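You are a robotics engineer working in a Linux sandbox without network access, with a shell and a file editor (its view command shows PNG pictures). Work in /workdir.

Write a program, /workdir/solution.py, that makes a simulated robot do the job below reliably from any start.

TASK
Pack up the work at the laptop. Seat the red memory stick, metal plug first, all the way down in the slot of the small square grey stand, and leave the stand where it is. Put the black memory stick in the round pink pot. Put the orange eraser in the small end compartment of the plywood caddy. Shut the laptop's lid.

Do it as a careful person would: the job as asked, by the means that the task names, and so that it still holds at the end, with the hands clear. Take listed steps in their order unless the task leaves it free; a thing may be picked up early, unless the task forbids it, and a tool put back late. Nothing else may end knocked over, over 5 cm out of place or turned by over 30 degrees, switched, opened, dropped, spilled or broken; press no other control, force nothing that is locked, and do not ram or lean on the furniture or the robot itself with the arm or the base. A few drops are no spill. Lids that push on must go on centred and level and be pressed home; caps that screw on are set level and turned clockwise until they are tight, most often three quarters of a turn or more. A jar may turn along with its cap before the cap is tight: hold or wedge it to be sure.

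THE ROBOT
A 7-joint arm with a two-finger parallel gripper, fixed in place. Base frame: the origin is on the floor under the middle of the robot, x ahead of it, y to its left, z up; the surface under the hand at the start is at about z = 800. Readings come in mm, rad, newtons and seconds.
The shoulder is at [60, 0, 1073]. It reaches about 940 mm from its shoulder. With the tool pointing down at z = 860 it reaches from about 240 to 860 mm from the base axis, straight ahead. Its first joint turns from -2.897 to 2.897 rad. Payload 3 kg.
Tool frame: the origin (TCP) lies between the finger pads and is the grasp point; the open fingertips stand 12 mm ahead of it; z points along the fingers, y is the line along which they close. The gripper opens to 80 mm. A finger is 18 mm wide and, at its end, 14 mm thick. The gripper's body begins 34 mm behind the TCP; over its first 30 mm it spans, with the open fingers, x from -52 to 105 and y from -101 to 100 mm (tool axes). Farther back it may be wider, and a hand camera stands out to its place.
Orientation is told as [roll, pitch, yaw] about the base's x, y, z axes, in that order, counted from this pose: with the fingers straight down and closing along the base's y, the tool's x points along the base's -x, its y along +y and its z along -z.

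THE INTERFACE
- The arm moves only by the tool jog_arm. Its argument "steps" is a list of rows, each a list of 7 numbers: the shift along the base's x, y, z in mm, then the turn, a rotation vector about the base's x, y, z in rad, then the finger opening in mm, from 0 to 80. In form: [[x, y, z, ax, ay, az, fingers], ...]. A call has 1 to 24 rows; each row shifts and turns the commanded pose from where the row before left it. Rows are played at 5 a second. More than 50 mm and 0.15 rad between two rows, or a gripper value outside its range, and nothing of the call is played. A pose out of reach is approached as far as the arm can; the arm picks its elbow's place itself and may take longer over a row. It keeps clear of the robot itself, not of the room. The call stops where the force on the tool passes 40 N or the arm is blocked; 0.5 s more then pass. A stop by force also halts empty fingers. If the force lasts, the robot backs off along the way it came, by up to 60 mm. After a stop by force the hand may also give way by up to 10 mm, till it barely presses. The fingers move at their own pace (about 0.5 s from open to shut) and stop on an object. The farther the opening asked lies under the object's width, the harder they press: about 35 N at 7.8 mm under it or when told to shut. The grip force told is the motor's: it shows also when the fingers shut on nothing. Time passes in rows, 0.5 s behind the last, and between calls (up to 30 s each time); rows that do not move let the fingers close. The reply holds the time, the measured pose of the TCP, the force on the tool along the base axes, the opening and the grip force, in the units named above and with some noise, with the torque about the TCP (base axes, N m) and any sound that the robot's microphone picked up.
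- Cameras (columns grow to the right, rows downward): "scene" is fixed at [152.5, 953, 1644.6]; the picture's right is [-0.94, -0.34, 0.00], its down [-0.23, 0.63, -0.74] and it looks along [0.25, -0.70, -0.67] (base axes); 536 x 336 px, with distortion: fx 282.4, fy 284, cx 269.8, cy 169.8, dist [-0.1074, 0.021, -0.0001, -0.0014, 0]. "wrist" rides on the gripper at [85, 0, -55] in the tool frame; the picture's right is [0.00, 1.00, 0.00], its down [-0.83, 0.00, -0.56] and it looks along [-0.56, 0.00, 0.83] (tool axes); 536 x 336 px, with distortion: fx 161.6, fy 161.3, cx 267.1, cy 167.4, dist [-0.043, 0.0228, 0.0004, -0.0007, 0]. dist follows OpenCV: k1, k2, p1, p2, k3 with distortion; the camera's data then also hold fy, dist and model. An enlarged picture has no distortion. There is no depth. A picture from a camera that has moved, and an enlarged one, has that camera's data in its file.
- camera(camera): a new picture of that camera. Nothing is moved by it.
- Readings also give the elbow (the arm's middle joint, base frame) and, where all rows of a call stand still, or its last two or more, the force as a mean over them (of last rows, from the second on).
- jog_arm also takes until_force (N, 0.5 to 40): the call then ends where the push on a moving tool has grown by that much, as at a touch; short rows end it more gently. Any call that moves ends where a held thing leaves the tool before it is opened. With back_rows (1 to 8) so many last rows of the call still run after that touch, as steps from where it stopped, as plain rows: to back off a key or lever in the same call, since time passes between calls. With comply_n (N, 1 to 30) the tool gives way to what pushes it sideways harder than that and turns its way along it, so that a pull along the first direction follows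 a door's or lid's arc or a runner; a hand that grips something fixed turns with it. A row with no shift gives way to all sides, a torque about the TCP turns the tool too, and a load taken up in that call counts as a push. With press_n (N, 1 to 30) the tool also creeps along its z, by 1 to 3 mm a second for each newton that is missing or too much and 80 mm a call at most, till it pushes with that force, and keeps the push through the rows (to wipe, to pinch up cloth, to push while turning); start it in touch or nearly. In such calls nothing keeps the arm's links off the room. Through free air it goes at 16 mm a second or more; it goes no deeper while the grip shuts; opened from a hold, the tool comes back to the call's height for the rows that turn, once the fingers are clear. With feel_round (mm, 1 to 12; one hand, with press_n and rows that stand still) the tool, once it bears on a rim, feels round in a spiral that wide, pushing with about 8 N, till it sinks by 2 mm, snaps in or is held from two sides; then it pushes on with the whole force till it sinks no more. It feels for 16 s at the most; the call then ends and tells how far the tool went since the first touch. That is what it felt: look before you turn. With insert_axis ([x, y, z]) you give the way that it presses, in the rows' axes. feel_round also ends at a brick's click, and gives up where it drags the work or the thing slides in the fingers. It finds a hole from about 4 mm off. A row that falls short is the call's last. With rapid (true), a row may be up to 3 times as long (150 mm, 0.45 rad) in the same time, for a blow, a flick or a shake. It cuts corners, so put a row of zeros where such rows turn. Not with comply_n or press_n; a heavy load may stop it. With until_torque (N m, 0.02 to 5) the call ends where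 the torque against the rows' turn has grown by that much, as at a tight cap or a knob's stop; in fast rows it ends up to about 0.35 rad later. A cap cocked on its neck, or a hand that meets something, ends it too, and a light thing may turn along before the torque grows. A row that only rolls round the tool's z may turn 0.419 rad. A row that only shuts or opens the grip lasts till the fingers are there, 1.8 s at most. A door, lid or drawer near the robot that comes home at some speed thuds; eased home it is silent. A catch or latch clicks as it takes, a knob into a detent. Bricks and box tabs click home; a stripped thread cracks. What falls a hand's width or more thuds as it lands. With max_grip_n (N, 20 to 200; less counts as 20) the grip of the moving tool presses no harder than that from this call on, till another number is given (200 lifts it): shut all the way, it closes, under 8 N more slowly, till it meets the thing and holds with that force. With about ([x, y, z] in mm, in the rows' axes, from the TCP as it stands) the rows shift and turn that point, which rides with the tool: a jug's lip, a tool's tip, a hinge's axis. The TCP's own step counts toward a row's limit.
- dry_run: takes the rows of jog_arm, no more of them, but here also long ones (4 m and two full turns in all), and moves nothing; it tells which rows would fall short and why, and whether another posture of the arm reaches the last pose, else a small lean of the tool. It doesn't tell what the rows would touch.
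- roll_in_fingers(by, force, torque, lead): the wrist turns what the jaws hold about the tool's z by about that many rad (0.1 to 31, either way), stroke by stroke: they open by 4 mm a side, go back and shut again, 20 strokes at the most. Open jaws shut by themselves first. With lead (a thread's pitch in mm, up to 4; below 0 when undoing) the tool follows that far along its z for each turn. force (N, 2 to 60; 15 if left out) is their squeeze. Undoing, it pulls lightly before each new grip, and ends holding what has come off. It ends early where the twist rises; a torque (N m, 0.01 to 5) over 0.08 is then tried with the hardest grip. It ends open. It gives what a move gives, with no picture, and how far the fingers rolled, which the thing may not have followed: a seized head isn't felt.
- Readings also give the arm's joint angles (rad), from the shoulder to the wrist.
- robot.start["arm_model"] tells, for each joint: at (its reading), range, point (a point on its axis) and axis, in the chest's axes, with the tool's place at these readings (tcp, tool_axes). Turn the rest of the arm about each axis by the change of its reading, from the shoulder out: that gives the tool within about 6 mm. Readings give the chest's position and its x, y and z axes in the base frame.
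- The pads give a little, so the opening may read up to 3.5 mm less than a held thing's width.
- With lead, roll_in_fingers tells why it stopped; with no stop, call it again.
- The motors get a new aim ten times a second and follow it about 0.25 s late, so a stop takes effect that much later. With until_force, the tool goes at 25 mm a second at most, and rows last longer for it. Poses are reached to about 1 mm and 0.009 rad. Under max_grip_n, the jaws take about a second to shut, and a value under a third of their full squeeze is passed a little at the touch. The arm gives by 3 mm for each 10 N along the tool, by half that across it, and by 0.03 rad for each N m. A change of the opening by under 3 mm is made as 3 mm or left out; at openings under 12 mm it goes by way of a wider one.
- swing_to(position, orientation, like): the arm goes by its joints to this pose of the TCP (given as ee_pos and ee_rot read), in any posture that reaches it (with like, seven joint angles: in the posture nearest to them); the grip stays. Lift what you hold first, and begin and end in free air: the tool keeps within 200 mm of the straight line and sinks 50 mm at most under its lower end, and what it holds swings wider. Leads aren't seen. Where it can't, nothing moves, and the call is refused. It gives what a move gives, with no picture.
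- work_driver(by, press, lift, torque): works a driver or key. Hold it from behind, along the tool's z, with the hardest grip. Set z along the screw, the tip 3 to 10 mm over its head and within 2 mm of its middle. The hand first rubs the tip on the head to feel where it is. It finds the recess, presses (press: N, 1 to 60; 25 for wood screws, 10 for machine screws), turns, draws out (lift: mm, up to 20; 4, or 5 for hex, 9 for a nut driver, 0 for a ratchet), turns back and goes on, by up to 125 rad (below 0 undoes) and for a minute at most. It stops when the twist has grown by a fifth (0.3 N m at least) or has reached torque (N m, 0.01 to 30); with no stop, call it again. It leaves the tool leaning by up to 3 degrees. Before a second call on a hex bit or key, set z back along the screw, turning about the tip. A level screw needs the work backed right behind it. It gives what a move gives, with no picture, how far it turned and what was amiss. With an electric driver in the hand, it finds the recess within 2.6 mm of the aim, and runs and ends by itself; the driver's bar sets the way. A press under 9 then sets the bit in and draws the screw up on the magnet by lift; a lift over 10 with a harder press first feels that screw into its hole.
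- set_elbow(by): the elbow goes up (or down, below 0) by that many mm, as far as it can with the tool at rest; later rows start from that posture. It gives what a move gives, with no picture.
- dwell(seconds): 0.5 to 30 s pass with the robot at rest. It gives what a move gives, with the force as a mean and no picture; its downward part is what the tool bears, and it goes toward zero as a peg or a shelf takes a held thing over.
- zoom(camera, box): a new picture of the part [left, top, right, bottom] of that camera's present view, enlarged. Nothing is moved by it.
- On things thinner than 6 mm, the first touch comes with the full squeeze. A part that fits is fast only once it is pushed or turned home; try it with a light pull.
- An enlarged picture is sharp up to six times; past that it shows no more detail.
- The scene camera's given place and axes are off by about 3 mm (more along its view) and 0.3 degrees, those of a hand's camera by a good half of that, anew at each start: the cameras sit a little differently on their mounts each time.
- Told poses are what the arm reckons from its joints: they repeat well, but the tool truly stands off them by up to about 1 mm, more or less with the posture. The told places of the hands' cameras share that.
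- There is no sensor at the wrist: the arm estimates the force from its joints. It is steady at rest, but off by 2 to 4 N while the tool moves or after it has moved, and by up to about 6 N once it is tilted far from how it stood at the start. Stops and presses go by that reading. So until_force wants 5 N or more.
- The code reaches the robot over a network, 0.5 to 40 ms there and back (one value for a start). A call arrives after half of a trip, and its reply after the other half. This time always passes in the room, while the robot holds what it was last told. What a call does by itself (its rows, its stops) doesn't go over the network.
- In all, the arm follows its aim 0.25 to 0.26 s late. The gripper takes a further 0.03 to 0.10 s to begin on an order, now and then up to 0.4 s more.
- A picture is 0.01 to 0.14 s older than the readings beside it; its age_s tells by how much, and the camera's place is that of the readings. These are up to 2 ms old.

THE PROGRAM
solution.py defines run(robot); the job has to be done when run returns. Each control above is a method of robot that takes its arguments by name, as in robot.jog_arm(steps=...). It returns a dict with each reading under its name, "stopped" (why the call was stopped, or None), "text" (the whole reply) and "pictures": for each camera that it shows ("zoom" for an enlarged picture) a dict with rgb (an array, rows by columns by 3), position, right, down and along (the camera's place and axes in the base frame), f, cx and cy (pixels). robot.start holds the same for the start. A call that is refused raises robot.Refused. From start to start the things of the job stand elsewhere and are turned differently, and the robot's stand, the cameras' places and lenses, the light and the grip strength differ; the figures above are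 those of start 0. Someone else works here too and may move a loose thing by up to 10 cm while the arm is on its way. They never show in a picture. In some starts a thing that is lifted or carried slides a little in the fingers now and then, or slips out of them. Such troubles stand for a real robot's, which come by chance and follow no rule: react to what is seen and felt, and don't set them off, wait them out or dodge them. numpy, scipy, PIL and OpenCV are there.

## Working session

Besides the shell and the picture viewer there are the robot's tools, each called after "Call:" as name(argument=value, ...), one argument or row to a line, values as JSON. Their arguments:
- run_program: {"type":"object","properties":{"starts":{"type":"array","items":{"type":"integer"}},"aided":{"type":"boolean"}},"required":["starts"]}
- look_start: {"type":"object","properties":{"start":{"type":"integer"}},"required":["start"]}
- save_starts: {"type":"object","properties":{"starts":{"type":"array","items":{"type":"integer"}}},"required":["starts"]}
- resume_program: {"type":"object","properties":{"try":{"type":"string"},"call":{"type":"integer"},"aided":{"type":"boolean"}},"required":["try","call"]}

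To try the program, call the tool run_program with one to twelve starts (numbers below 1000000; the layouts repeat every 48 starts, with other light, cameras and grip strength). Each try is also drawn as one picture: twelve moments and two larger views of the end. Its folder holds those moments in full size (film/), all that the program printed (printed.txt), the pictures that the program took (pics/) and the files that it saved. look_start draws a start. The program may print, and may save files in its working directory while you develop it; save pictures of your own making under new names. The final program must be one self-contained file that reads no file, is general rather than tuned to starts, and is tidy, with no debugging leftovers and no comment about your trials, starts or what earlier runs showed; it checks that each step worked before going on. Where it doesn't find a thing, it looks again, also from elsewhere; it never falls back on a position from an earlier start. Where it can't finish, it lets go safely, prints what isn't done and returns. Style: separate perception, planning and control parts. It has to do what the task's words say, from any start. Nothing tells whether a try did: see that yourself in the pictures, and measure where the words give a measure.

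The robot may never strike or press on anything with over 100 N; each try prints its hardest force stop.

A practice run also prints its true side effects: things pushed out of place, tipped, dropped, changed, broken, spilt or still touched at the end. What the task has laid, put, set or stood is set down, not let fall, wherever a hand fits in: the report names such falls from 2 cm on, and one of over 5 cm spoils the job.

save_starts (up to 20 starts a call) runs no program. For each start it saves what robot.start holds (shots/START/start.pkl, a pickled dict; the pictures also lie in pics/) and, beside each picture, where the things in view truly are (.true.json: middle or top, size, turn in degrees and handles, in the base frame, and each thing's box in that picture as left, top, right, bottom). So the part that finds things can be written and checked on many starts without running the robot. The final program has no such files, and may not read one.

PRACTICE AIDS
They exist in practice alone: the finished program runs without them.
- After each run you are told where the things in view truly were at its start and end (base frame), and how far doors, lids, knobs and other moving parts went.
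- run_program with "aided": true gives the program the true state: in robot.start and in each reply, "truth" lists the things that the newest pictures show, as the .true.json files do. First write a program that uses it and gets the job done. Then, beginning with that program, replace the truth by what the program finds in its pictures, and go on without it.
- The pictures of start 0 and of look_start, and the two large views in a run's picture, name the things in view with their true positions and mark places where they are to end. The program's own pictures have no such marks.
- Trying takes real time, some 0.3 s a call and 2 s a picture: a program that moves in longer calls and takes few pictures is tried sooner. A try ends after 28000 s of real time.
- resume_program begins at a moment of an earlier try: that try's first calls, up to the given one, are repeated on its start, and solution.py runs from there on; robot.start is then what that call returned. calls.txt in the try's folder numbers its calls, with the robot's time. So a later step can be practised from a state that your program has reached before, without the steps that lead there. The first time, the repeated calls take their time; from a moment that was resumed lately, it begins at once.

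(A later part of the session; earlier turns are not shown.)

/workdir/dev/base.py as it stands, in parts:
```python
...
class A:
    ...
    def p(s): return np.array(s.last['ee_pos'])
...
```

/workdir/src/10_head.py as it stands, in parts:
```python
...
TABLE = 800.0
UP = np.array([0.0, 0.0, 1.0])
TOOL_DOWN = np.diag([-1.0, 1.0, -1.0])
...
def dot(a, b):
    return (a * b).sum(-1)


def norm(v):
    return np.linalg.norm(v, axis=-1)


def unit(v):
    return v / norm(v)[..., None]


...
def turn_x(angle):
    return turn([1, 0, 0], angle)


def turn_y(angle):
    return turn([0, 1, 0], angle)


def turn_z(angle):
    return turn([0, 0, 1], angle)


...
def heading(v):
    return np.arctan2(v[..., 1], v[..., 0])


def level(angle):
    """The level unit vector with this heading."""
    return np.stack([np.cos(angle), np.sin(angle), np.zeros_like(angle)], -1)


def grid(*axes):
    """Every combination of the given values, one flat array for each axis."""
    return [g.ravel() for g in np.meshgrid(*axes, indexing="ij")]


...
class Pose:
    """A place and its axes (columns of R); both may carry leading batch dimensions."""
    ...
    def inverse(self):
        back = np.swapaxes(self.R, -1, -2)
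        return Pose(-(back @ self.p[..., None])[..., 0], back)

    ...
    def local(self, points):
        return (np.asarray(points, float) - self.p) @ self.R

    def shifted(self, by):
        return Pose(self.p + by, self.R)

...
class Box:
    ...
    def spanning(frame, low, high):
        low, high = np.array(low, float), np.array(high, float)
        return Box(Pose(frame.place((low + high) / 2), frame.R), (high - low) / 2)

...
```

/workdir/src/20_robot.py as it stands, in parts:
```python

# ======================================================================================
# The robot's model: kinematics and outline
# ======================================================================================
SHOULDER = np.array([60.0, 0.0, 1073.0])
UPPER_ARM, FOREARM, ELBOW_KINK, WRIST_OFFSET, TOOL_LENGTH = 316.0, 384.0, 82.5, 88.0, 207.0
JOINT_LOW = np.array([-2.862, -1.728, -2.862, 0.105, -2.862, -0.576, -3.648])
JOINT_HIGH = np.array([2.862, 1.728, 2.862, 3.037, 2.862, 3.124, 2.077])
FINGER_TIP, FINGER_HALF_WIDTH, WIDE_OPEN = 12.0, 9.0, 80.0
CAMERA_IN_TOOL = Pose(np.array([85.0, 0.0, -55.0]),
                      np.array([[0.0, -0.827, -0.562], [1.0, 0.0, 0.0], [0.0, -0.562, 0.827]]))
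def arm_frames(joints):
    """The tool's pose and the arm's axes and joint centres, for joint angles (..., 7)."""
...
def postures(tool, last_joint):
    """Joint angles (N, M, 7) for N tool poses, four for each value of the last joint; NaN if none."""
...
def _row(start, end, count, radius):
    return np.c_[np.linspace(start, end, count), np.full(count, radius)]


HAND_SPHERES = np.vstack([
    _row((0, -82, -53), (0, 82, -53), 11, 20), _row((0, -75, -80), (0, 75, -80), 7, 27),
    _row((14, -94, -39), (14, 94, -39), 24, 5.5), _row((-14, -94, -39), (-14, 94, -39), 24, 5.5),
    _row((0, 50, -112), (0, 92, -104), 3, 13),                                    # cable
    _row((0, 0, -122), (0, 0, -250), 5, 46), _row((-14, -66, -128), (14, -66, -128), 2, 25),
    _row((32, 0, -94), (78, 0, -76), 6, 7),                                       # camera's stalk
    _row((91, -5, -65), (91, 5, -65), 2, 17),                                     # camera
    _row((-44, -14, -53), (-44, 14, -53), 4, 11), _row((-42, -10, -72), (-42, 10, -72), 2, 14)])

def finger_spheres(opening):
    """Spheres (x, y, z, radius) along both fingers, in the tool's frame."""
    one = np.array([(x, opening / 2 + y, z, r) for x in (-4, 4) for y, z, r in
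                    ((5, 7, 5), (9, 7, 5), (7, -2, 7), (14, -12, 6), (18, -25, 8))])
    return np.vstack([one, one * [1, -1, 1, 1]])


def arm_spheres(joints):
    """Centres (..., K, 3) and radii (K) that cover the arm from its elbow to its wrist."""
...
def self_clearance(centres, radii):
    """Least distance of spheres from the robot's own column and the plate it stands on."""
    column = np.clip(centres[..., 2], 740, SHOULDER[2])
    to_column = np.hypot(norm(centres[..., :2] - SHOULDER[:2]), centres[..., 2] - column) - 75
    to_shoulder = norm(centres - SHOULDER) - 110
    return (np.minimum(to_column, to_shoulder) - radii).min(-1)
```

```bash
cd /workdir && python3 - <<'E'
s=open('src/20_robot.py').read()
s=s.replace("_row((-44, -14, -53), (-44, 14, -53), 4, 11), _row((-42, -10, -72), (-42, 10, -72), 2, 14)])",
"_row((-46, -11, -51), (-46, 11, -51), 4, 8), _row((-41, -6, -66), (-41, 6, -66), 2, 16)])")
s=s.replace("# ======================================================================================\n# The robot's model: kinematics and outline","# ======================================================================================\n# Models: the robot's kinematics and outline")
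open('src/20_robot.py','w').write(s)
E
cat > src/30_things.py <<'E'


# ======================================================================================
# Models: the things
# ======================================================================================

@dataclass(frozen=True)
class Shape:
    """A small thing to be carried. Its frame lies in the middle of its coloured part, x lengthwise."""
    name: str
    colour: str
    half: tuple          # half sizes of the coloured part
    rounding: float      # radius of that part's edges
    ends: tuple          # x of the two ends of the whole thing
    holdable: tuple      # range of x over which the jaws may take it

    @property
    def middle(self):
        return np.array([sum(self.ends) / 2, 0.0, 0.0])

    def outline(self):
        """Points along the long edges, as spheres."""
        x, y, z = grid(np.linspace(*self.ends, 7), [-1, 1], [-1, 1])
        slim = np.where((x < self.holdable[0] - 1) | (x > self.holdable[1] + 1), 0.72, 1.0)
        return np.c_[x, y * self.half[1] * slim, z * self.half[2] * slim, np.zeros_like(x)]

    def box(self, pose):
        _, y, z = self.half
        return Box.spanning(pose, (self.ends[0], -y, -z), (self.ends[1], y, z))


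# A stick's x points to its plug, the eraser's to its bare end.
RED_STICK = Shape("red stick", "red", (15.5, 8.0, 4.0), 1.8, (-22.5, 27.5), (-15.5, 15.5))
BLACK_STICK = replace(RED_STICK, name="black stick", colour="black")
ERASER = Shape("eraser", "orange", (19.0, 11.0, 6.0), 0.5, (-20.5, 41.5), (-20.5, 41.5))
CARRIED = (RED_STICK, BLACK_STICK, ERASER)
PLUG_LENGTH = 12.0

# The stand's frame lies in the mouth of its slot, x along the slot.
STAND_HALF, STAND_HEIGHT, SLOT_HALF = (25.0, 20.0), 16.0, (6.35, 2.55)
# The pot's and the caddy's frames lie on the table; the caddy's x points to its small end compartment.
POT_HEIGHT, POT_RADIUS, POT_MOUTH, POT_FLOOR = 45.0, 27.0, 20.0, 3.0
CADDY_HALF, CADDY_HEIGHT, CADDY_WALL, CADDY_FLOOR = (150.0, 68.5), 66.0, 3.0, 4.0
CADDY_DIVIDERS = (6.0, 60.0, 81.0)
COMPARTMENT = ((82.5, -65.5), (147.0, 65.5))
# The laptop's frame lies in the middle of its hinge, x towards its back.
LAPTOP_HALF_WIDTH, LAPTOP_DEPTH, HINGE_HEIGHT, LID_BACK = 155.0, 218.0, 12.0, 4.0
# The bench's frame lies on its back edge, x into the wall.
WALL_HOOKS, SHELF_DEPTH, SHELF_HEIGHT = 32.0, 250.0, 415.0


def lid_frame(laptop, angle):
    """x runs from the hinge to the lid's free edge, z out of the screen."""
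    return laptop @ Pose(np.zeros(np.shape(angle) + (3,)), turn_y(np.pi + angle))


def stand_box(stand):
    return Box.spanning(stand, (-STAND_HALF[0], -STAND_HALF[1], -STAND_HEIGHT), (*STAND_HALF, 0))


def laptop_base_box(laptop):
    return Box.spanning(laptop, (-LAPTOP_DEPTH, -LAPTOP_HALF_WIDTH, -HINGE_HEIGHT), (4, LAPTOP_HALF_WIDTH, -2))


def caddy_boxes(caddy):
    """The walls of the end compartment, and the rest as a block with room for what stands in it."""
    (x0, _), (x1, y1) = COMPARTMENT
    length, width = CADDY_HALF
    spans = [((-length, -width, 0), (x0, width, CADDY_HEIGHT)),
             ((x1, -width, 0), (length, width, CADDY_HEIGHT)),
             ((x0, y1, 0), (x1, width, CADDY_HEIGHT)), ((x0, -width, 0), (x1, -y1, CADDY_HEIGHT)),
             ((5, -width, 0), (62, width, 120))]
    spans += [((60, -half, 0), (79, half, top)) for half, top in ((20, 128), (35, 124), (48, 116), (62, 104))]
    return [Box.spanning(caddy, *span) for span in spans]


def pot_boxes(pot):
    """The pot's wall as eight staves."""
    return [Box.spanning(pot @ Pose.flat(0, 0, 0, a), (POT_MOUTH, -11, 0), (POT_RADIUS, 11, POT_HEIGHT))
            for a in np.arange(8) * np.pi / 4]


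@dataclass
class FloorPlan:
    """A map of the bench top: for each cell, how far it lies from clutter and from anything but bare wood."""
    origin: np.ndarray
    cell: float
    to_low_clutter: np.ndarray
    to_tall_clutter: np.ndarray
    to_covered: np.ndarray

    def read(self, layer, points):
        index = np.rint((points[..., :2] - self.origin) / self.cell).astype(int)
        index = np.clip(index, 0, np.array(layer.shape) - 1)
        return layer[index[..., 0], index[..., 1]]


@dataclass
class Scene:
    """Where things are thought to be, by name; a thing in the hand or not yet found has no entry."""
    poses: dict = field(default_factory=dict)
    lid_angle: float = rad(100)
    plan: FloorPlan = None

    def obstacles(self, without=()):
        known = {name: pose for name, pose in self.poses.items() if name not in without}
        boxes = [shape.box(known[shape.name]) for shape in CARRIED if shape.name in known]
        if "stand" in known:
            boxes.append(stand_box(known["stand"]))
        if "pot" in known:
            boxes += pot_boxes(known["pot"])
        if "caddy" in known:
            boxes += caddy_boxes(known["caddy"])
        if "laptop" in known:
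            boxes.append(laptop_base_box(known["laptop"]))
            if "lid" not in without:
                boxes.append(Box.spanning(lid_frame(known["laptop"], self.lid_angle),
                                          (0, -LAPTOP_HALF_WIDTH, -LID_BACK), (LAPTOP_DEPTH, LAPTOP_HALF_WIDTH, 3)))
        if "bench" in known:
            boxes += [Box.spanning(known["bench"], (-depth, -3000, low), (500, 3000, high)) for depth, low, high in
                      ((0, -500, 1500), (WALL_HOOKS, 120, 200), (SHELF_DEPTH, SHELF_HEIGHT, 1500))]
        return boxes

    def support_heights(self, point):
        """Heights of the surfaces on which a thing near this point may rest."""
        tops = [TABLE]
        for name, outline in (("stand", stand_box), ("laptop", laptop_base_box)):
            if name in self.poses:
                box = outline(self.poses[name])
                if box.distance(np.r_[point[:2], box.pose.p[2]]) < 8:
                    tops.append(box.pose.p[2] + box.half[2])
        return tops
E
cat > src/50_plan.py <<'E'


# ======================================================================================
# Planning
# ======================================================================================

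class NoWay(Exception):
    """A step can't be planned or carried out as things stand."""


@dataclass
class Load:
    """A thing in the hand: its shape, its pose in the tool's frame, and its width between the jaws."""
    shape: Shape
    in_tool: Pose
    width: float

    def spheres(self):
        outline = self.shape.outline()
        return np.c_[self.in_tool.place(outline[:, :3]), outline[:, 3]]


@dataclass
class Reach:
    """A pose for the tool, the straight way into it, and the posture in which that way begins."""
    tool: Pose
    way_out: np.ndarray
    joints: np.ndarray
    cost: float
    clearance: float
    index: int

    @property
    def entry(self):
        return self.tool.shifted(self.way_out)


def shortfall(value, wanted):
    """0 where the value is at least what is wanted, rising to 1 where it is 0."""
    return (np.maximum(wanted - value, 0) / wanted) ** 2


def finger_corners(opening):
    x, y, side = grid([-FINGER_HALF_WIDTH, FINGER_HALF_WIDTH], [0, 14], [-1, 1])
    return np.c_[x, side * (opening / 2 + y), np.full(len(x), FINGER_TIP)]


class Space:
    """Clearances and postures of the arm among the things of a scene."""
    LOW_CLUTTER, TALL_CLUTTER = TABLE + 34, TABLE + 105
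    LAST_JOINT_VALUES = np.arange(JOINT_LOW[6] + 0.02, JOINT_HIGH[6], 0.035)

    def __init__(self, scene, opening, load=None, without=()):
        self.plan = scene.plan
        self.boxes = scene.obstacles(without)
        self.fingers = finger_spheres(opening)
        self.carried = load.spheres() if load else np.zeros((0, 4))

    def _from_boxes(self, centres, radii, horizon=60.0):
        least = np.full(centres.shape[:-2], horizon)
        flat = centres.reshape(-1, 3)
        bounds = Box(Pose((flat.max(0) + flat.min(0)) / 2, np.eye(3)), (flat.max(0) - flat.min(0)) / 2)
        for box in self.boxes:
            if box.distance(bounds.pose.p) < norm(bounds.half) + radii.max() + horizon:
                least = np.minimum(least, (box.distance(centres) - radii).min(-1))
        return least

    def _from_clutter(self, centres, radii, layer, top):
        beside = self.plan.read(layer, centres)
        return (np.hypot(beside, np.maximum(centres[..., 2] - top, 0)) - radii).min(-1)

    def _solid_clearance(self, centres, radii):
        least = np.minimum(self._from_boxes(centres, radii), (centres[..., 2] - radii).min(-1) - TABLE)
        if self.plan:
            tall = self._from_clutter(centres, radii, self.plan.to_tall_clutter, self.TALL_CLUTTER)
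            least = np.minimum(least, tall)
        return np.minimum(least, self_clearance(centres, radii))

    def hand_clearance(self, tools, carried=None):
        """Least distance of the hand and its load from things; only fingers and load may near the table."""
        body = self._solid_clearance(tools.place(HAND_SPHERES[:, :3]), HAND_SPHERES[:, 3])
        tip = np.vstack([self.fingers, self.carried])
        return np.minimum(body, self._from_boxes(tools.place(tip[:, :3]), tip[:, 3]))

    def clutter_cost(self, tools):
        """Whatever is not bare wood may stand a little proud, so a hand low over it is second best."""
        if not self.plan:
            return 0.0
        gap = self._from_clutter(tools.place(HAND_SPHERES[:, :3]), HAND_SPHERES[:, 3],
                                 self.plan.to_low_clutter, self.LOW_CLUTTER)
        return 3 * np.minimum(shortfall(gap, 10), 4)

    def clearance(self, joints):
        """Least distance of the whole arm, with fingers and load, from everything."""
        tools, _ = arm_frames(joints)
        tip = np.vstack([self.fingers, self.carried])
        over_table = (tools.place(tip[:, :3])[..., 2] - tip[:, 3]).min(-1) - TABLE
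        return np.minimum.reduce([self.hand_clearance(tools), over_table, self._solid_clearance(*arm_spheres(joints))])

    def posture_cost(self, joints):
        _, frames = arm_frames(joints)
        margin = np.minimum(joints - JOINT_LOW, JOINT_HIGH - joints)
        margin[..., 3] = np.minimum(2.5 * (JOINT_HIGH[3] - joints[..., 3]), 0.8 * (joints[..., 3] - 0.5))
        gap = self._solid_clearance(*arm_spheres(joints))
        elbow_low = np.maximum(SHOULDER[2] + 80 - frames["elbow"][..., 2], 0) / 40
        return (5 * shortfall(margin, 0.3).sum(-1) + 8 * shortfall(gap, 35) + np.where(gap < 4, np.inf, 0)
                + 2 * frames["elbow_axis"][..., 2] ** 2 + elbow_low + 0.25 * joints[..., 2] ** 2
                + 0.1 * joints[..., 4] ** 2 + 1.5 * shortfall(np.abs(joints[..., 5]), 0.3))

    def best_postures(self, tools, near, pull=0.1, last_joint=None):
        """For each pose the posture of least cost, and that cost, which is infinite where there is none."""
        options = postures(tools, self.LAST_JOINT_VALUES if last_joint is None else last_joint)
        costs = np.full(options.shape[:2], np.inf)
        real = ~np.isnan(options[..., 0])
        if real.any():
            costs[real] = self.posture_cost(options[real])
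            away = np.abs(options - np.reshape(near, (-1, 1, 7))).sum(-1)
            costs[real] += pull * away[real]
        rows, best = np.arange(len(costs)), costs.argmin(1)
        return options[rows, best], costs[rows, best]

    def follow(self, tools, joints):
        """The postures in which the arm gets to these poses by a short move from the given postures."""
        joints = np.reshape(joints, (-1, 7))
        found, costs = self.best_postures(tools, joints, 3.0, joints[:, 6:] + np.linspace(-0.45, 0.45, 37))
        moved = np.abs(found - joints)
        smooth = np.isfinite(costs) & (np.nan_to_num(moved, nan=9).max(-1) < 1.0)
        return found, np.where(smooth, costs - 3.0 * np.nan_to_num(moved).sum(-1), np.inf)

    def choose(self, tools, ways_out, costs, near, wanted=12.0, least=2.0, pull=0.1, limit=400):
        """The best of many candidate poses, each with its straight way out and its own cost."""
        ways_out = np.broadcast_to(ways_out, tools.p.shape)
        costs = np.broadcast_to(costs, len(tools.p)) + np.where(within_reach(tools), 0, np.inf)
        gap = np.full(len(costs), np.inf)
        for share in np.linspace(0, 1, 1 + int(np.ceil(norm(ways_out).max() / 12))):
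            alive = np.flatnonzero(np.isfinite(costs) & (gap >= least))
            if len(alive):
                gap[alive] = np.minimum(gap[alive], self.hand_clearance(tools[alive].shifted(share * ways_out[alive])))
        alive = np.flatnonzero(np.isfinite(costs) & (gap >= least))
        if not len(alive):
            raise NoWay("the hand has no room")
        so_far = costs[alive] + 10 * shortfall(gap[alive], wanted) + self.clutter_cost(tools[alive])
        order, best = np.argsort(so_far)[:limit], None
        for begin in range(0, len(order), 20):
            batch = order[begin:begin + 20]
            if best and so_far[batch[0]] >= best.cost:
                break
            index = alive[batch]
            at_goal, goal_cost = self.best_postures(tools[index], near, pull)
            at_entry, entry_cost = self.follow(tools[index].shifted(ways_out[index]), np.nan_to_num(at_goal))
            total = so_far[batch] + goal_cost + 0.3 * entry_cost
            k = total.argmin()
            if np.isfinite(total[k]) and (best is None or total[k] < best.cost):
                best = Reach(tools[index[k]], ways_out[index[k]], at_entry[k], total[k], gap[index[k]], index[k])
        if best is None:
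            raise NoWay("the arm can't reach it")
        return best

    def _raised(self, joints):
        """Ways from a posture up into free air, each as a list of postures."""
        tool, _ = arm_frames(joints)
        inward = -level(heading(tool.p - SHOULDER))
        ways = [[joints]]
        for drawn_in in (0.0, 0.7):
            way = [joints]
            for height in (40, 80, 130, 190, 250, 320):
                step = height * (UP + drawn_in * inward)
                found, cost = self.follow(tool.shifted(step)[None], way[-1])
                if not np.isfinite(cost[0]):
                    break
                way = way + [found[0]]
                ways.append(way)
        return ways

    def _leg_clearance(self, start, end):
        shares = np.linspace(0, 1, 3 + int(np.abs(end - start).max() / 0.04))[:, None]
        return self.clearance(start + shares * (end - start)).min()

    def route(self, start, goal, wanted=25.0):
        """Postures through which the arm swings clear of things, as low and as directly as it can."""
        def with_clearance(ways):
            return [(way, min([np.inf] + [self._leg_clearance(a, b) for a, b in zip(way, way[1:])])) for way in ways]

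        at_ends = self.clearance(np.array([start, goal])).min()
        enough = min(wanted, at_ends - 2)
        if self._leg_clearance(start, goal) >= enough:
            return [goal]
        pairs = [(up, down, min(up_gap, down_gap)) for up, up_gap in with_clearance(self._raised(start))
                 for down, down_gap in with_clearance(self._raised(goal))]
        best_gap, best = -np.inf, None
        for up, down, gap in sorted(pairs, key=lambda pair: len(pair[0]) + len(pair[1])):
            if gap > best_gap:
                gap = min(gap, self._leg_clearance(up[-1], down[-1]))
            if gap > best_gap:
                best_gap, best = gap, up[1:] + down[::-1]
            if best_gap >= enough:
                break
        if best_gap < min(6.0, enough):
            raise NoWay("there is no clear way for the arm")
        return best


def within_reach(tools):
    """A quick test: can the wrist lie near enough to the shoulder, and not too near?"""
    z = tools.R[..., 2]
    span = tools.p - TOOL_LENGTH * z - SHOULDER
    along = dot(span, z)
    across = norm(span - along[..., None] * z)
    return (np.hypot(along, across - WRIST_OFFSET) < 716) & (np.hypot(along, across + WRIST_OFFSET) > 215)


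# ----- looking -----

def plan_look(space, target, distances, near, slant=rad(35), yaws=None):
    """A pose from which the hand's camera looks steeply down on a point, with nothing in between."""
    yaws = np.arange(0, 2 * np.pi, np.pi / 8) if yaws is None else yaws
    outward = level(heading(target - SHOULDER))
    yaw, pitch, distance, lean, side = grid(yaws, rad([0, 14, 28]), distances, np.linspace(0, slant, 4), [-1, 0, 1])
    R = turn_z(yaw) @ turn_y(pitch) @ TOOL_DOWN
    back = (turn_z(side * rad(70)) @ -outward) * np.sin(lean)[:, None] + np.cos(lean)[:, None] * UP
    tools = Pose(target + distance[:, None] * back - R @ CAMERA_IN_TOOL.p, R)
    sight = np.einsum("nji,nj->ni", R @ CAMERA_IN_TOOL.R, -back)
    in_view = (np.abs(sight[:, 0]) < 0.6 * sight[:, 2]) & (sight[:, 1] < -0.05 * sight[:, 2]) \
        & (sight[:, 1] > -0.72 * sight[:, 2]) & ((lean > 0) | (side == 0))
    line = target + (np.linspace(0.3, 1, 10)[:, None] * distance)[..., None] * back
    for box in space.boxes:
        in_view &= (box.distance(line) > 12).all(0)
    costs = 6 * lean + 0.02 * (distance - min(distances)) + 0.5 * pitch + np.where(in_view, 0, np.inf)
    return space.choose(tools, np.zeros(3), costs, near, wanted=35, least=15, pull=0.5, limit=120)


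# ----- picking up -----

@dataclass
class Grasps:
    """Candidate grasps of one thing: the tool's poses, and the thing's pose in the tool for each."""
    tools: Pose
    in_tool: Pose
    tilt: np.ndarray
    width: float

    def load(self, shape, index):
        return Load(shape, self.in_tool[index], self.width)


def lying_grasps(shape, pose, tilts, pointing):
    """Grasps across a lying thing. The tool leans so that its fingers point towards the thing's end
    `pointing` (+1 or -1), which sticks out; they hold it by the other end, with the camera on either side."""
    flat = abs(pose.R[2, 2]) > 0.7
    half_height, width = (shape.half[2], 2 * shape.half[1]) if flat else (shape.half[1], 2 * shape.half[2])
    tilt, end, camera_ahead = grid(tilts, pointing, [False, True])
    along = pose.yaw + np.where(end > 0, 0, np.pi)
    R = turn_z(along) @ turn_y(-tilt) @ turn_z(np.pi * camera_ahead) @ TOOL_DOWN
    rear = np.where(end > 0, shape.holdable[0], -shape.holdable[1])
    inset = np.interp(tilt, rad([0, 25, 50]), [2.0, 4.5, 7.0]) + 0.3 * (half_height - 4)
    floor_gap = 1.5 + 0.3 * (half_height - 4)
    lowest_corner = pose.p + (rear + inset)[:, None] * level(along) + (floor_gap - half_height) * UP
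    corner = np.c_[np.where(camera_ahead, -1, 1) * FINGER_HALF_WIDTH, 0 * tilt, FINGER_TIP + 0 * tilt]
    tools = Pose(lowest_corner - (R @ corner[..., None])[..., 0], R)
    return Grasps(tools, tools.inverse() @ pose, tilt, width)


def open_for(width):
    return width + 18


def pick_way_out(tools):
    return 45 * unit(UP - 0.6 * tools.R[..., 2])


def plan_pick(scene, shape, grasps, near, index=None, costs=0.0):
    space = Space(scene, open_for(grasps.width), without=[shape.name])
    tools = grasps.tools if index is None else grasps.tools[[index]]
    return space.choose(tools, pick_way_out(tools), costs, near, wanted=11, least=3)


def plan_transfer(scene, shape, grasps, near, plan_place, costs=0.0):
    """The grasp for which picking and placing together cost least: its Reach and Load, and the placing."""
    costs = np.broadcast_to(costs, len(grasps.tilt))
    best, reason = None, NoWay("it has no grasp")
    for index in np.argsort(costs):
        try:
            pick = plan_pick(scene, shape, grasps, near, index, costs[index])
            if best and pick.cost >= best[0]:
                continue
            load = grasps.load(shape, index)
            place = plan_place(load, pick.joints)
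        except NoWay as error:
            reason = error
            continue
        if best is None or pick.cost + place.cost < best[0]:
            best = pick.cost + place.cost, pick, load, place
    if best is None:
        raise reason
    return best[1:]


# ----- setting down on the bench -----

def free_spots(scene, near_to, without, count=14, room=45.0):
    """Points of bare bench in easy reach, well away from everything, with a cost for each."""
    x, y = grid(np.arange(-300, 700, 25.0), np.arange(-700, 701, 25.0))
    spots = np.c_[x, y, np.full(len(x), TABLE + 5)]
    gap = scene.plan.read(scene.plan.to_covered, spots)
    for box in scene.obstacles(without):
        gap = np.minimum(gap, box.distance(spots))
    from_base = norm(spots[:, :2] - SHOULDER[:2])
    costs = norm(spots[:, :2] - near_to[:2]) / 200 + 4 * shortfall(gap, 2 * room) + ((from_base - 430) / 130) ** 2
    chosen = []
    for k in np.argsort(costs):
        if gap[k] >= room and all(norm(spots[k] - spots[j]) > 45 for j in chosen):
            chosen.append(k)
            if len(chosen) == count:
                break
    if not chosen:
        raise NoWay("there is no free spot on the bench")
    return spots[chosen] - 5 * UP, costs[chosen]


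def poses_on_spots(spots, spot_costs, attitude, height):
    """A thing in this attitude, turned every way on each spot; the poses and their costs."""
    k, yaw = grid(np.arange(len(spots)), np.arange(0, 2 * np.pi, np.pi / 8))
    return Pose(spots[k] + height * UP, turn_z(yaw) @ attitude), spot_costs[k]


PLUG_DOWN = turn_y(np.pi / 2)


def plan_stand_up(scene, load, near, near_to):
    """Where and how to stand the stick on its plug."""
    name = [load.shape.name]
    things, costs = poses_on_spots(*free_spots(scene, near_to, name), PLUG_DOWN, load.shape.ends[1])
    space = Space(scene, open_for(load.width), load, without=name)
    return space.choose(things @ load.in_tool.inverse(), 45 * UP, costs, near, wanted=13, least=4, pull=0.25)


def plan_lay_down(scene, load, near, near_to):
    """Where to lay the thing down again so that it is easy to take with a leaning hand."""
    name = [load.shape.name]
    flat = load.width > 2 * load.shape.half[2] + 1
    attitude = np.eye(3) if flat else turn_x(np.pi / 2)
    if (attitude @ load.in_tool.R.T)[2, 2] > 0:
        attitude = attitude @ turn_x(np.pi)
    things, costs = poses_on_spots(*free_spots(scene, near_to, name), attitude, load.shape.half[2 if flat else 1])
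    leaning = lying_grasps(load.shape, Pose.flat(0, 0, 0, 0), rad([29]), [1]).tools[0]
    space = Space(scene, open_for(load.width), without=name)
    again = Pose(things.p, turn_z(things.yaw)) @ leaning
    costs = costs + space.best_postures(again, near, 0.0)[1] + 10 * shortfall(space.hand_clearance(again), 11)
    space = Space(scene, open_for(load.width), load, without=name)
    return space.choose(things @ load.in_tool.inverse(), 45 * UP, costs, near, wanted=11, least=3, pull=0.25)


# ----- the stand -----

def upright_grasps(pose):
    """Grasps of a stick that stands on its plug: from above, across its width, leaning either way."""
    tilt, flip = grid(rad([0, 10, -10, 20, 30, 40]), [0, np.pi])
    R = turn_z(heading(pose.R[:, 1]) + np.pi / 2 + flip) @ turn_y(-tilt) @ TOOL_DOWN
    tools = Pose(pose.p + (10 + 2 * np.abs(np.sin(tilt)))[:, None] * UP - 3.5 * R[..., 2], R)
    return Grasps(tools, tools.inverse() @ pose, tilt, 2 * RED_STICK.half[1])


def seated_stick(stand, turned=0.0):
    turned = np.asarray(turned, float)
    place = np.broadcast_to([0, 0, RED_STICK.ends[1] - PLUG_LENGTH], turned.shape + (3,))
    return stand @ Pose(place, turn_z(turned + np.pi / 2) @ PLUG_DOWN)


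def plan_seat(scene, load, near):
    """The tool's pose with the stick home in the slot, and the way down to it."""
    tools = seated_stick(scene.poses["stand"], [0, np.pi]) @ load.in_tool.inverse()
    space = Space(scene, open_for(load.width), without=[load.shape.name, "stand"])
    return space.choose(tools, 50 * UP, 0.0, near, wanted=20, least=3)


def plan_push(scene, point, near):
    """Shut fingertips on a point, from above."""
    yaw, tilt = grid(np.arange(0, 2 * np.pi, np.pi / 8), rad([0, 15, -15]))
    R = turn_z(yaw) @ turn_y(tilt) @ TOOL_DOWN
    space = Space(scene, 0, without=[RED_STICK.name, "stand"])
    return space.choose(Pose(point - FINGER_TIP * R[..., 2], R), 40 * UP, 10 * np.abs(tilt), near, wanted=20, pull=0.3)


# ----- the pot and the caddy -----

def fall_cost(fall):
    return fall / 6 + np.maximum(fall - 15, 0) / 2.5 + np.maximum(fall - 40, 0)


def plan_into_pot(scene, load, near):
    """The stick hangs steeply in the pot, as low as the fingers, which stay over the rim, allow."""
    pot = scene.poses["pot"]
    yaw, slope, lift = grid(np.arange(0, 2 * np.pi, np.pi / 12), rad([90, 80, 70]), [1.0, 4.0, 8.0, 13.0])
    to_thing = load.in_tool.inverse()
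    end = -np.sign(to_thing.p[0] - load.shape.middle[0])
    tip = np.array([load.shape.ends[int(end > 0)], 0, 0])
    as_picked = load.in_tool.R if (load.in_tool.R @ [end, 0, 0])[0] < 0 else turn_z(np.pi) @ load.in_tool.R
    pick_tilt = np.arcsin(np.clip(end * as_picked[2, 0], -1, 1))
    attitude = turn_z(yaw) @ turn_y(slope - pick_tilt) @ TOOL_DOWN @ as_picked
    tip_at = pot.p + (POT_FLOOR + lift + 4 * np.cos(slope))[:, None] * UP + 24 * np.cos(slope)[:, None] * level(yaw)
    tools = Pose(tip_at - attitude @ tip, attitude) @ to_thing
    over_rim = tools.place(finger_corners(load.width + 8))[..., 2].min(-1) - pot.p[2] - POT_HEIGHT
    costs = fall_cost(lift + 6) + 2 * (np.pi / 2 - slope) + np.where(over_rim > 2, 0, np.inf)
    space = Space(scene, load.width + 8, without=[load.shape.name, "pot"])
    bare_pot = Space(Scene({"pot": pot}), load.width + 8)
    body = bare_pot._from_boxes(tools.place(HAND_SPHERES[:, :3]), HAND_SPHERES[:, 3])
    costs = costs + 10 * shortfall(body, 8) + np.where(body > 3, 0, np.inf)
    return space.choose(tools, 62 * UP, costs, near, wanted=12, least=3, pull=0.15)


def plan_into_caddy(scene, load, near, seed=0):
    """Searches the tool's poses for one that holds the eraser low in the end compartment, clear of the walls."""
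    caddy, random = scene.poses["caddy"], np.random.default_rng(seed)
    space = Space(scene, load.width + 7, load, without=[load.shape.name])
    (x0, y0), (x1, y1) = COMPARTMENT
    outward = level(heading(caddy.place([x1, 0, 0]) - SHOULDER))
    middle, corners = load.in_tool.place(load.shape.middle), load.spheres()[:, :3]

    def candidates(values):
        x, y, lift, yaw, lean_x, lean_y, out_x, out_y = values.T
        lean = Rotation.from_rotvec(np.c_[lean_x, lean_y, 0 * x]).as_matrix()
        R = lean @ turn_z(yaw) @ TOOL_DOWN
        above_lowest = (R @ middle)[:, 2] - (corners @ R[:, 2].T).min(0)
        centre = caddy.place(np.c_[x, y, CADDY_FLOOR + lift + above_lowest])
        tools = Pose(centre - R @ middle, R)
        rise = np.maximum(CADDY_HEIGHT + 14 - CADDY_FLOOR - lift, 20)
        ways_out = rise[:, None] * np.c_[out_x, out_y, np.ones(len(x))]
        fall = np.maximum(lift, lift + above_lowest - load.shape.half[2] - 8)
        return tools, ways_out, fall_cost(fall)

    def score(values):
        tools, ways_out, costs = candidates(values)
        gap = np.min([space.hand_clearance(tools.shifted(s * ways_out)) for s in (0, 0.15, 0.35, 0.6, 0.85, 1)], 0)
        stretch = np.max([stretched(tools.shifted(s * ways_out)) for s in (0, 1)], 0)
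        return costs + 10 * shortfall(gap, 9) + 2 * np.maximum(4 - gap, 0) + np.maximum(stretch - 700, 0) ** 2 / 50

    low = np.array([x0 + 10, y0 + 10, 1.5, -np.inf, -1.2, -1.2, -0.9, -0.9])
    high = np.array([x1 - 10, y1 - 10, 45, np.inf, 1.2, 1.2, 0.9, 0.9])
    lean = rad(22) * np.cross(outward, UP)[:2]
    elites = []
    for yaw in caddy.yaw + np.arange(4) * np.pi / 2:
        mean = np.r_[(x0 + x1) / 2, 0, 14, yaw, lean, 0, 0]
        spread = np.diag(np.square([10, 22, 12, 0.35, 0.3, 0.3, 0.15, 0.15]))
        for generation in range(14):
            values = np.clip(random.multivariate_normal(mean, spread, 130), low, high)
            scores = score(values)
            elite = values[np.argsort(scores)[:20]]
            spread = 0.4 * spread + 0.6 * (elite - mean).T @ (elite - mean) / len(elite)
            mean = elite.mean(0)
            if generation == 5 and scores.min() > 45:
                break
        elites.append(elite)
    return space.choose(*candidates(np.vstack(elites)), near, wanted=9, least=2.5, pull=0.1)


def stretched(tools):
    """The least distance from the shoulder to the wrist with the tool in these poses."""
    z = tools.R[..., 2]
    span = tools.p - TOOL_LENGTH * z - SHOULDER
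    along = dot(span, z)
    return np.hypot(along, norm(span - along[..., None] * z) - WRIST_OFFSET)


# ----- the lid -----

LID_PUSH_RADIUS = LAPTOP_DEPTH - 20


def lid_arc(laptop, side, R, angles):
    """Poses in which the shut fingers lie on the back of the lid, near its free edge, at these angles."""
    lids = lid_frame(laptop, angles)
    on_lid = lids.place(np.array([[LID_PUSH_RADIUS, side, -LID_BACK]]))[:, 0]
    tips = finger_corners(0) @ R.T
    leading = (tips @ lids.R[..., 2].T).max(0)
    return Pose(on_lid - FINGER_TIP * R[:, 2] - (leading - lids.R[..., 2] @ (FINGER_TIP * R[:, 2]))[:, None]
                * lids.R[..., 2], np.broadcast_to(R, lids.R.shape))


def plan_shut_lid(scene, near):
    """The Reach behind the lid, and the place along its edge at which the fingers push."""
    laptop = scene.poses["laptop"]
    side, flip, tilt = grid([0, 35, -35, 70, -70, 105, -105], [0, np.pi], rad([0, 10, 20]))
    R = turn_z(laptop.yaw) @ turn_y(-tilt) @ turn_z(flip) @ TOOL_DOWN
    angles = np.linspace(scene.lid_angle + rad(7), 0, 8)
    arcs = [lid_arc(laptop, s, r, angles) for s, r in zip(side, R)]
    around = Space(scene, 0, without=["lid"])
    costs = np.abs(side) / 50 + 4 * tilt
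    for k, arc in enumerate(arcs):
        beside = Space(scene, 0, without=["laptop"]).hand_clearance(arc).min()
        costs[k] += 10 * shortfall(beside, 25) + (around.best_postures(arc[-1:], near, 0)[1][0] if beside > 5 else np.inf)
    starts = Pose(np.array([arc.p[0] for arc in arcs]), R)
    reach = Space(scene, 0).choose(starts, 50 * UP, costs, near, wanted=12, least=4)
    return reach, side[reach.index]
E
cat > dev/truth.py <<'E'
def truth_scene(things,scene=None):
    """Scene from the practice truth (development only)."""
    scene=scene or Scene();T={t['name']:t for t in things};P=scene.poses
    for n,sh in (('red memory stick',RED_STICK),('memory stick',BLACK_STICK)):
        if n in T:
            t=T[n];R=turn_z(rad(t['yaw']+90))@(np.eye(3) if t['tilt']>45 else PLUG_DOWN)
            P[sh.name]=Pose(np.array(t['centre'])-R@sh.middle,R)
    if 'eraser' in T:
        t=T['eraser'];R=turn_z(rad(t['yaw']));P['eraser']=Pose(np.array(t['centre'])-R@ERASER.middle,R)
    for n,k,z in (('memory stick stand','stand',816),('printed pot','pot',800),('plywood caddy','caddy',800)):
        if n in T: P[k]=Pose.flat(*T[n]['centre'][:2],z,rad(T[n]['yaw']))
    if 'laptop lid' in T:
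        L=T['laptop lid'];P['laptop']=Pose.flat(*L['pivot'],np.arctan2(-L['axis'][0],L['axis'][1]));scene.lid_angle=rad(L['now'])
        P['bench']=P['laptop']@Pose.flat(385,0,-12,0)
        if scene.plan is None:
            o=np.array([-500.,-900]);x,y=np.meshgrid(o[0]+5*np.arange(340),o[1]+5*np.arange(420),indexing='ij')
            u,v,_=np.moveaxis(P['laptop'].local(np.stack([x,y,0*x],-1)),-1,0)
            low=((abs(u-36)<120)&(abs(v-442)<123))|((abs(u+3)<50)&(abs(v-617)<35))|((abs(u-50)<120)&(abs(v-820)<123))
            tall=(u>175)&(v>570)&(u<385)
            D=lambda m:5*ndimage.distance_transform_edt(~m)
            scene.plan=FloorPlan(o,5.,D(low),D(tall),D(low|tall|(u<-337)|(u>385)))
    return scene
E
cat > dev/lib.py <<'E'
import glob,sys,pickle,json,os
def source(extra=()):
    return ''.join(open(f).read() for f in sorted(glob.glob('/workdir/src/*.py'))+['/workdir/dev/'+e for e in extra])
def load(extra=('truth.py',)):
    name=f'sol{os.getpid()}'
    open(f'/tmp/{name}.py','w').write(source(extra))
    sys.path.insert(0,'/tmp')
    m=__import__(name); return m
def things(i):
    return [t for c in ('scene','wrist') for t in json.load(open(f'/workdir/shots/{i}/pics/000_{c}.true.json'))['things']]
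def start(i): return pickle.load(open(f'/workdir/shots/{i}/start.pkl','rb'))
E
cat > dev/t3.py <<'E'
from lib import *; S=load(); import numpy as np,time
rad=np.radians
for i in range(int(sys.argv[1]),int(sys.argv[2])):
    sc=S.truth_scene(things(i));q=np.array(start(i)['joint angles']);out=f'{i:2d} ';t=time.time()
    sh=S.RED_STICK;pose=sc.poses[sh.name]
    g=S.lying_grasps(sh,pose,rad([24,29,44,47]),[1])
    try:
        pk,ld,pl=S.plan_transfer(sc,sh,g,q,lambda l,n:S.plan_stand_up(sc,l,n,pose.p))
        out+=f'up: t{np.degrees(g.tilt[0]*0+np.arcsin(ld.in_tool.R[2,0])):.0f} c{pk.cost:.1f}/{pl.cost:.1f} g{pk.clearance:.0f}/{pl.clearance:.0f} '
    except S.NoWay as e:
        out+=f'up: NO '
        g=S.lying_grasps(sh,pose,rad([0]),[1])
        pk,ld,pl=S.plan_transfer(sc,sh,g,q,lambda l,n:S.plan_lay_down(sc,l,n,pose.p));out+=f'lay c{pk.cost:.1f}/{pl.cost:.1f} '
    up=(pl.tool@ld.in_tool);up=S.Pose(np.r_[up.p[:2],827.5],S.turn_z(S.heading(up.R[:,1]))@S.PLUG_DOWN)
    g=S.upright_grasps(up)
    try:
        pk,ld,pl=S.plan_transfer(sc,sh,g,q,lambda l,n:S.plan_seat(sc,l,n),3*np.abs(g.tilt))
        out+=f'| seat t{np.degrees(np.arccos(-pl.tool.R[2,2])):.0f} c{pk.cost:.1f}/{pl.cost:.1f} g{pl.clearance:.0f} '
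    except S.NoWay as e: out+=f'| seat NO {e}'
    sh=S.BLACK_STICK;g=S.lying_grasps(sh,sc.poses[sh.name],rad([0,12,24,29,44]),[1,-1])
    try:
        pk,ld,pl=S.plan_transfer(sc,sh,g,q,lambda l,n:S.plan_into_pot(sc,l,n))
        th=pl.tool@ld.in_tool
        out+=f'| pot a{np.degrees(np.arccos(-pk.tool.R[2,2])):.0f} t{np.degrees(np.arccos(-pl.tool.R[2,2])):.0f} dir{th.R[2,0]:.2f} low{th.place(sh.outline()[:,:3])[:,2].min()-803:.0f} c{pk.cost:.1f}/{pl.cost:.1f} g{pl.clearance:.0f} '
    except S.NoWay as e: out+=f'| pot NO {e}'
    try:
        r,side=S.plan_shut_lid(sc,q);out+=f'| lid s{side} t{np.degrees(np.arccos(-r.tool.R[2,2])):.0f} c{r.cost:.1f} g{r.clearance:.0f}'
    except S.NoWay as e: out+=f'| lid NO {e}'
    print(out,f'{time.time()-t:.0f}s',flush=True)
E
cd dev && export OMP_NUM_THREADS=1 OPENBLAS_NUM_THREADS=1 && (python3 t3.py 0 10 > /tmp/a.txt 2>&1 & python3 t3.py 10 20 > /tmp/b.txt 2>&1; wait); cat /tmp/a.txt /tmp/b.txt
```

```text
 0 up: t29 c1.6/1.6 g12/13 | seat t0 c0.3/0.5 g60 | pot NO the hand has no room| lid s0 t10 c1.7 g11 5s
 1 up: t29 c4.9/2.7 g12/13 | seat t20 c1.7/1.4 g18 | pot NO the hand has no room| lid s0 t10 c1.3 g11 2s
/workdir/dev/t3.py:18: RuntimeWarning: invalid value encountered in arccos
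  out+=f'| seat t{np.degrees(np.arccos(-pl.tool.R[2,2])):.0f} c{pk.cost:.1f}/{pl.cost:.1f} g{pl.clearance:.0f} '
 2 up: NO lay c2.5/2.4 | seat tnan c0.3/0.2 g60 | pot NO the hand has no room| lid s0 t10 c1.2 g11 5s
 3 up: NO lay c3.7/2.1 | seat t10 c1.0/0.7 g60 | pot NO the hand has no room| lid s0 t10 c1.2 g11 5s
 4 up: t29 c4.3/2.4 g12/13 | seat t0 c0.4/0.3 g60 | pot NO the hand has no room| lid s0 t10 c1.2 g11 2s
 5 up: NO lay c2.5/2.4 | seat t0 c0.3/0.2 g60 | pot NO the hand has no room| lid s0 t10 c1.2 g11 5s
 6 up: NO lay c3.7/2.1 | seat t10 c1.0/0.4 g20 | pot NO the hand has no room| lid s0 t10 c1.2 g11 5s
 7 up: t47 c3.1/4.1 g9/7 | seat t20 c1.6/0.2 g58 | pot NO the hand has no room| lid s0 t10 c1.2 g11 3s
 8 up: t47 c2.9/4.1 g9/7 | seat t0 c0.4/0.1 g60 | pot NO the hand has no room| lid s0 t10 c1.3 g11 3s
 9 up: t29 c1.9/2.5 g12/13 | seat t0 c0.3/0.1 g48 | pot NO the hand has no room| lid s0 t10 c1.2 g11 3s
10 up: t29 c2.0/2.0 g12/13 | seat t0 c0.4/0.2 g60 | pot NO the hand has no room| lid s0 t10 c1.5 g11 5s
11 up: t24 c6.0/6.5 g12/6 | seat t10 c0.9/1.2 g55 | pot NO the hand has no room| lid s0 t10 c1.1 g11 2s
12 up: t29 c3.2/1.9 g12/13 | seat t10 c0.8/0.2 g60 | pot NO the hand has no room| lid s0 t10 c1.2 g11 5s
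13 up: t29 c3.1/2.5 g12/13 | seat t0 c0.3/0.2 g60 | pot NO the hand has no room| lid s0 t10 c1.6 g11 2s
14 up: t29 c3.1/2.5 g12/13 | seat t0 c0.4/0.2 g41 | pot NO the hand has no room| lid s0 t10 c1.8 g11 2s
15 up: t24 c2.8/5.2 g9/6 | seat t0 c0.4/0.6 g60 | pot NO the hand has no room| lid s35 t10 c2.5 g11 2s
16 up: t29 c1.3/1.5 g12/13 | seat t0 c0.3/0.3 g57 | pot NO the hand has no room| lid s0 t10 c1.6 g11 3s
17 up: t29 c3.2/2.4 g12/13 | seat t0 c0.3/0.3 g18 | pot NO the hand has no room| lid s0 t10 c1.7 g11 3s
18 up: t29 c4.9/2.6 g6/13 | seat t10 c0.9/0.4 g60 | pot NO the hand has no room| lid s0 t10 c1.6 g11 2s
19 up: t47 c3.0/4.1 g9/7 | seat t20 c1.7/5.4 g8 | pot NO the hand has no room| lid s0 t10 c1.3 g11 3s
```

```bash
cd /workdir && python3 - <<'E'
s=open('src/50_plan.py').read()
a=s.index('def plan_into_pot');b=s.index('def plan_into_caddy')
s=s[:a]+'''def plan_into_pot(scene, load, near):
    """The stick hangs steeply in the pot, as low as the fingers, which can't follow it in, allow."""
    pot, shape, opening = scene.poses["pot"], load.shape, load.width + 8
    yaw, pitch = grid(np.arange(0, 2 * np.pi, np.pi / 12), rad(np.arange(-80, 81, 5)))
    R = turn_z(yaw) @ turn_y(pitch) @ TOOL_DOWN
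    ends = load.in_tool.place([[x, 0, 0] for x in shape.ends])
    tip, tail = ends[np.argsort(-norm(ends))]
    along = R @ unit(tip - tail)
    lowest_finger = (finger_corners(opening) @ R[:, 2].T).min(0)
    lowest_stick = (load.spheres()[:, :3] @ R[:, 2].T).min(0)
    height = np.maximum(POT_HEIGHT + 3 - lowest_finger, POT_FLOOR + 1 - lowest_stick)
    in_pot = (R @ tip - 18 * along) * [1, 1, 0]
    tools = Pose(pot.p - in_pot + height[:, None] * UP, R)
    fall = height + (R @ load.in_tool.place(shape.middle))[:, 2] - POT_HEIGHT / 2
    from_pot = Space(Scene({"pot": pot}), opening).from_boxes(tools.place(HAND_SPHERES[:, :3]), HAND_SPHERES[:, 3])
    costs = fall_cost(fall) + 10 * shortfall(from_pot, 8) + 4 * (1 + along[:, 2])
    costs[(along[:, 2] > -np.sin(rad(58))) | (from_pot < 3)] = np.inf
    space = Space(scene, opening, without=[shape.name, "pot"])
    return space.choose(tools, 58 * UP, costs, near, wanted=12, least=3, pull=0.15)


'''+s[b:]
s=s.replace('_from_boxes','from_boxes')
s=s.replace("""def lying_grasps(shape, pose, tilts, pointing):
    \"\"\"Grasps across a lying thing. The tool leans so that its fingers point towards the thing's end
    `pointing` (+1 or -1), which sticks out; they hold it by the other end, with the camera on either side.\"\"\"""",
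"""def lying_grasps(shape, pose, tilts, pointing, forward=0.0):
    \"\"\"Grasps across a lying thing. The tool leans so that its fingers point towards the thing's end
    `pointing` (+1 or -1), which sticks out; they hold it at the other end, or `forward` of that, with the
    camera on either side.\"\"\"""")
s=s.replace("inset = np.interp(tilt, rad([0, 25, 50]), [2.0, 4.5, 7.0]) + 0.3 * (half_height - 4)","inset = np.interp(tilt, rad([0, 12, 25, 50]), [-8.0, -4.0, 4.0, 7.0]) + 0.5 * (half_height - 4) + forward")
open('src/50_plan.py','w').write(s)
t=open('dev/t3.py').read()
t=t.replace("rad([0]),[1])","rad([0]),[1],14)").replace("np.arccos(-pl.tool.R[2,2])","np.arccos(-pl.tool.R[2,2]*.99999)").replace("np.arccos(-pk.tool.R[2,2])","np.arccos(-pk.tool.R[2,2]*.99999)")
open('dev/t3.py','w').write(t)
E
cat > dev/t4.py <<'E'
from lib import *; S=load(); import numpy as np,time
rad=np.radians
for i in map(int,sys.argv[1:]):
    sc=S.truth_scene(things(i));q=np.array(start(i)['joint angles']);out=f'{i:2d} ';t=time.time()
    sh=S.ERASER;pose=sc.poses[sh.name];C=sc.poses['caddy']
    g=S.lying_grasps(sh,pose,rad([0,25,42]),[1])
    for k in range(len(g.tilt)):
        ld=g.load(sh,k)
        try:
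            pl=S.plan_into_caddy(sc,ld,q);th=pl.tool@ld.in_tool
            out+=f'| c{pl.cost:4.1f} g{pl.clearance:.0f} t{np.degrees(np.arccos(-pl.tool.R[2,2])):2.0f} l{th.place(sh.outline()[:,:3])[:,2].min()-804:2.0f} m{th.place(sh.middle)[2]-810:2.0f} '
        except S.NoWay as e: out+=f'| NO {str(e)[:9]}         '
    print(out,f'{time.time()-t:.0f}s',flush=True)
E
cd dev && export OMP_NUM_THREADS=1 OPENBLAS_NUM_THREADS=1 && (python3 t3.py 0 20 2>&1 | grep -o "| pot[^|]*" > /tmp/a.txt  & python3 t4.py 0 1 2 7 11 12 13 20 27 35 38 > /tmp/b.txt 2>&1; wait); paste - - < /tmp/a.txt; cat /tmp/b.txt
```

```text
| pot a0 t80 dir-0.98 low12 c0.4/5.2 g14 	| pot a0 t80 dir-0.98 low12 c1.7/5.6 g14 
| pot a0 t80 dir-0.98 low12 c3.4/5.8 g14 	| pot a44 t15 dir0.86 low22 c0.2/9.8 g60 
| pot a0 t80 dir-0.98 low12 c3.4/5.8 g14 	| pot a0 t80 dir-0.98 low12 c3.4/5.9 g14 
| pot a0 t80 dir-0.98 low12 c2.5/5.7 g14 	| pot a0 t75 dir-0.97 low13 c0.5/5.5 g21 
| pot a0 t75 dir-0.97 low13 c0.4/5.4 g21 	| pot a0 t80 dir-0.98 low12 c3.1/5.8 g14 
| pot a12 t70 dir-0.99 low15 c3.9/6.8 g27 	| pot a0 t80 dir-0.98 low12 c3.4/5.8 g14 
| pot a0 t80 dir-0.98 low12 c0.4/5.2 g14 	| pot a12 t50 dir0.88 low22 c0.4/9.7 g18 
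| pot a0 t80 dir-0.98 low12 c0.2/5.3 g14 	| pot a0 t80 dir-0.98 low12 c0.6/5.2 g14 
| pot a0 t80 dir-0.98 low12 c0.4/5.2 g14 	| pot a0 t80 dir-0.98 low12 c0.4/5.5 g14 
| pot a0 t80 dir-0.98 low12 c0.5/5.1 g14 	| pot a0 t80 dir-0.98 low12 c0.4/5.3 g14 
 0 | c10.2 g6 t60 l 8 m32 | c 8.8 g6 t56 l 6 m30 | c 5.1 g6 t30 l 2 m24 | c 5.3 g6 t31 l 2 m25 | c 6.3 g8 t31 l 2 m27 | c 6.0 g8 t33 l 2 m27  49s
 1 | c12.5 g6 t64 l11 m36 | c15.3 g5 t59 l14 m38 | c12.1 g5 t41 l 9 m34 | c12.0 g6 t48 l 9 m35 | c10.1 g7 t35 l 8 m34 | c 8.4 g6 t33 l 2 m29  54s
 2 | c12.0 g5 t64 l10 m35 | c13.2 g6 t61 l12 m36 | c11.3 g6 t48 l 9 m35 | c 9.9 g4 t42 l 5 m30 | c11.6 g7 t33 l11 m36 | c 8.5 g6 t39 l 4 m30  49s
 7 | c11.9 g5 t59 l11 m35 | c14.8 g7 t62 l16 m42 | c12.1 g6 t49 l10 m36 | c10.0 g5 t41 l 5 m31 | c10.5 g6 t43 l 7 m33 | c10.7 g6 t45 l 8 m34  48s
11 | NO the hand          | NO the hand          | NO the hand          | NO the hand          | NO the hand          | c55.1 g3 t54 l45 m69  24s
12 | c13.6 g6 t69 l12 m38 | NO the hand          | c 8.0 g6 t40 l 2 m27 | c12.2 g8 t42 l12 m38 | c 7.2 g7 t30 l 2 m28 | c 7.6 g6 t35 l 2 m28  59s
13 | c13.8 g6 t68 l12 m37 | c13.2 g5 t59 l11 m35 | c11.8 g6 t47 l 9 m35 | c10.9 g5 t41 l 7 m32 | c 8.7 g5 t37 l 3 m30 | c 9.0 g6 t39 l 5 m31  47s
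20 | c17.2 g3 t67 l12 m38 | NO the hand          | c14.2 g3 t21 l12 m32 | c26.0 g6 t54 l21 m47 | c12.4 g5 t25 l11 m35 | c12.0 g6 t32 l10 m37  45s
27 | c 8.6 g5 t56 l 5 m28 | c 7.4 g6 t52 l 4 m26 | c 4.7 g7 t31 l 2 m25 | c 4.9 g8 t32 l 2 m25 | c 5.8 g10 t33 l 2 m27 | c 6.0 g10 t33 l 2 m27  49s
35 | c 7.9 g4 t49 l 3 m25 | c 7.5 g5 t48 l 3 m25 | c 4.3 g9 t31 l 2 m24 | c 4.6 g8 t31 l 2 m25 | c 5.7 g10 t37 l 2 m27 | c 5.6 g9 t36 l 1 m27  58s
38 | c10.9 g6 t60 l 9 m33 | c11.3 g6 t60 l 9 m33 | c 7.7 g6 t38 l 2 m27 | c 7.6 g5 t36 l 2 m26 | c 8.0 g7 t34 l 2 m28 | c 7.2 g7 t34 l 2 m28  45s
```

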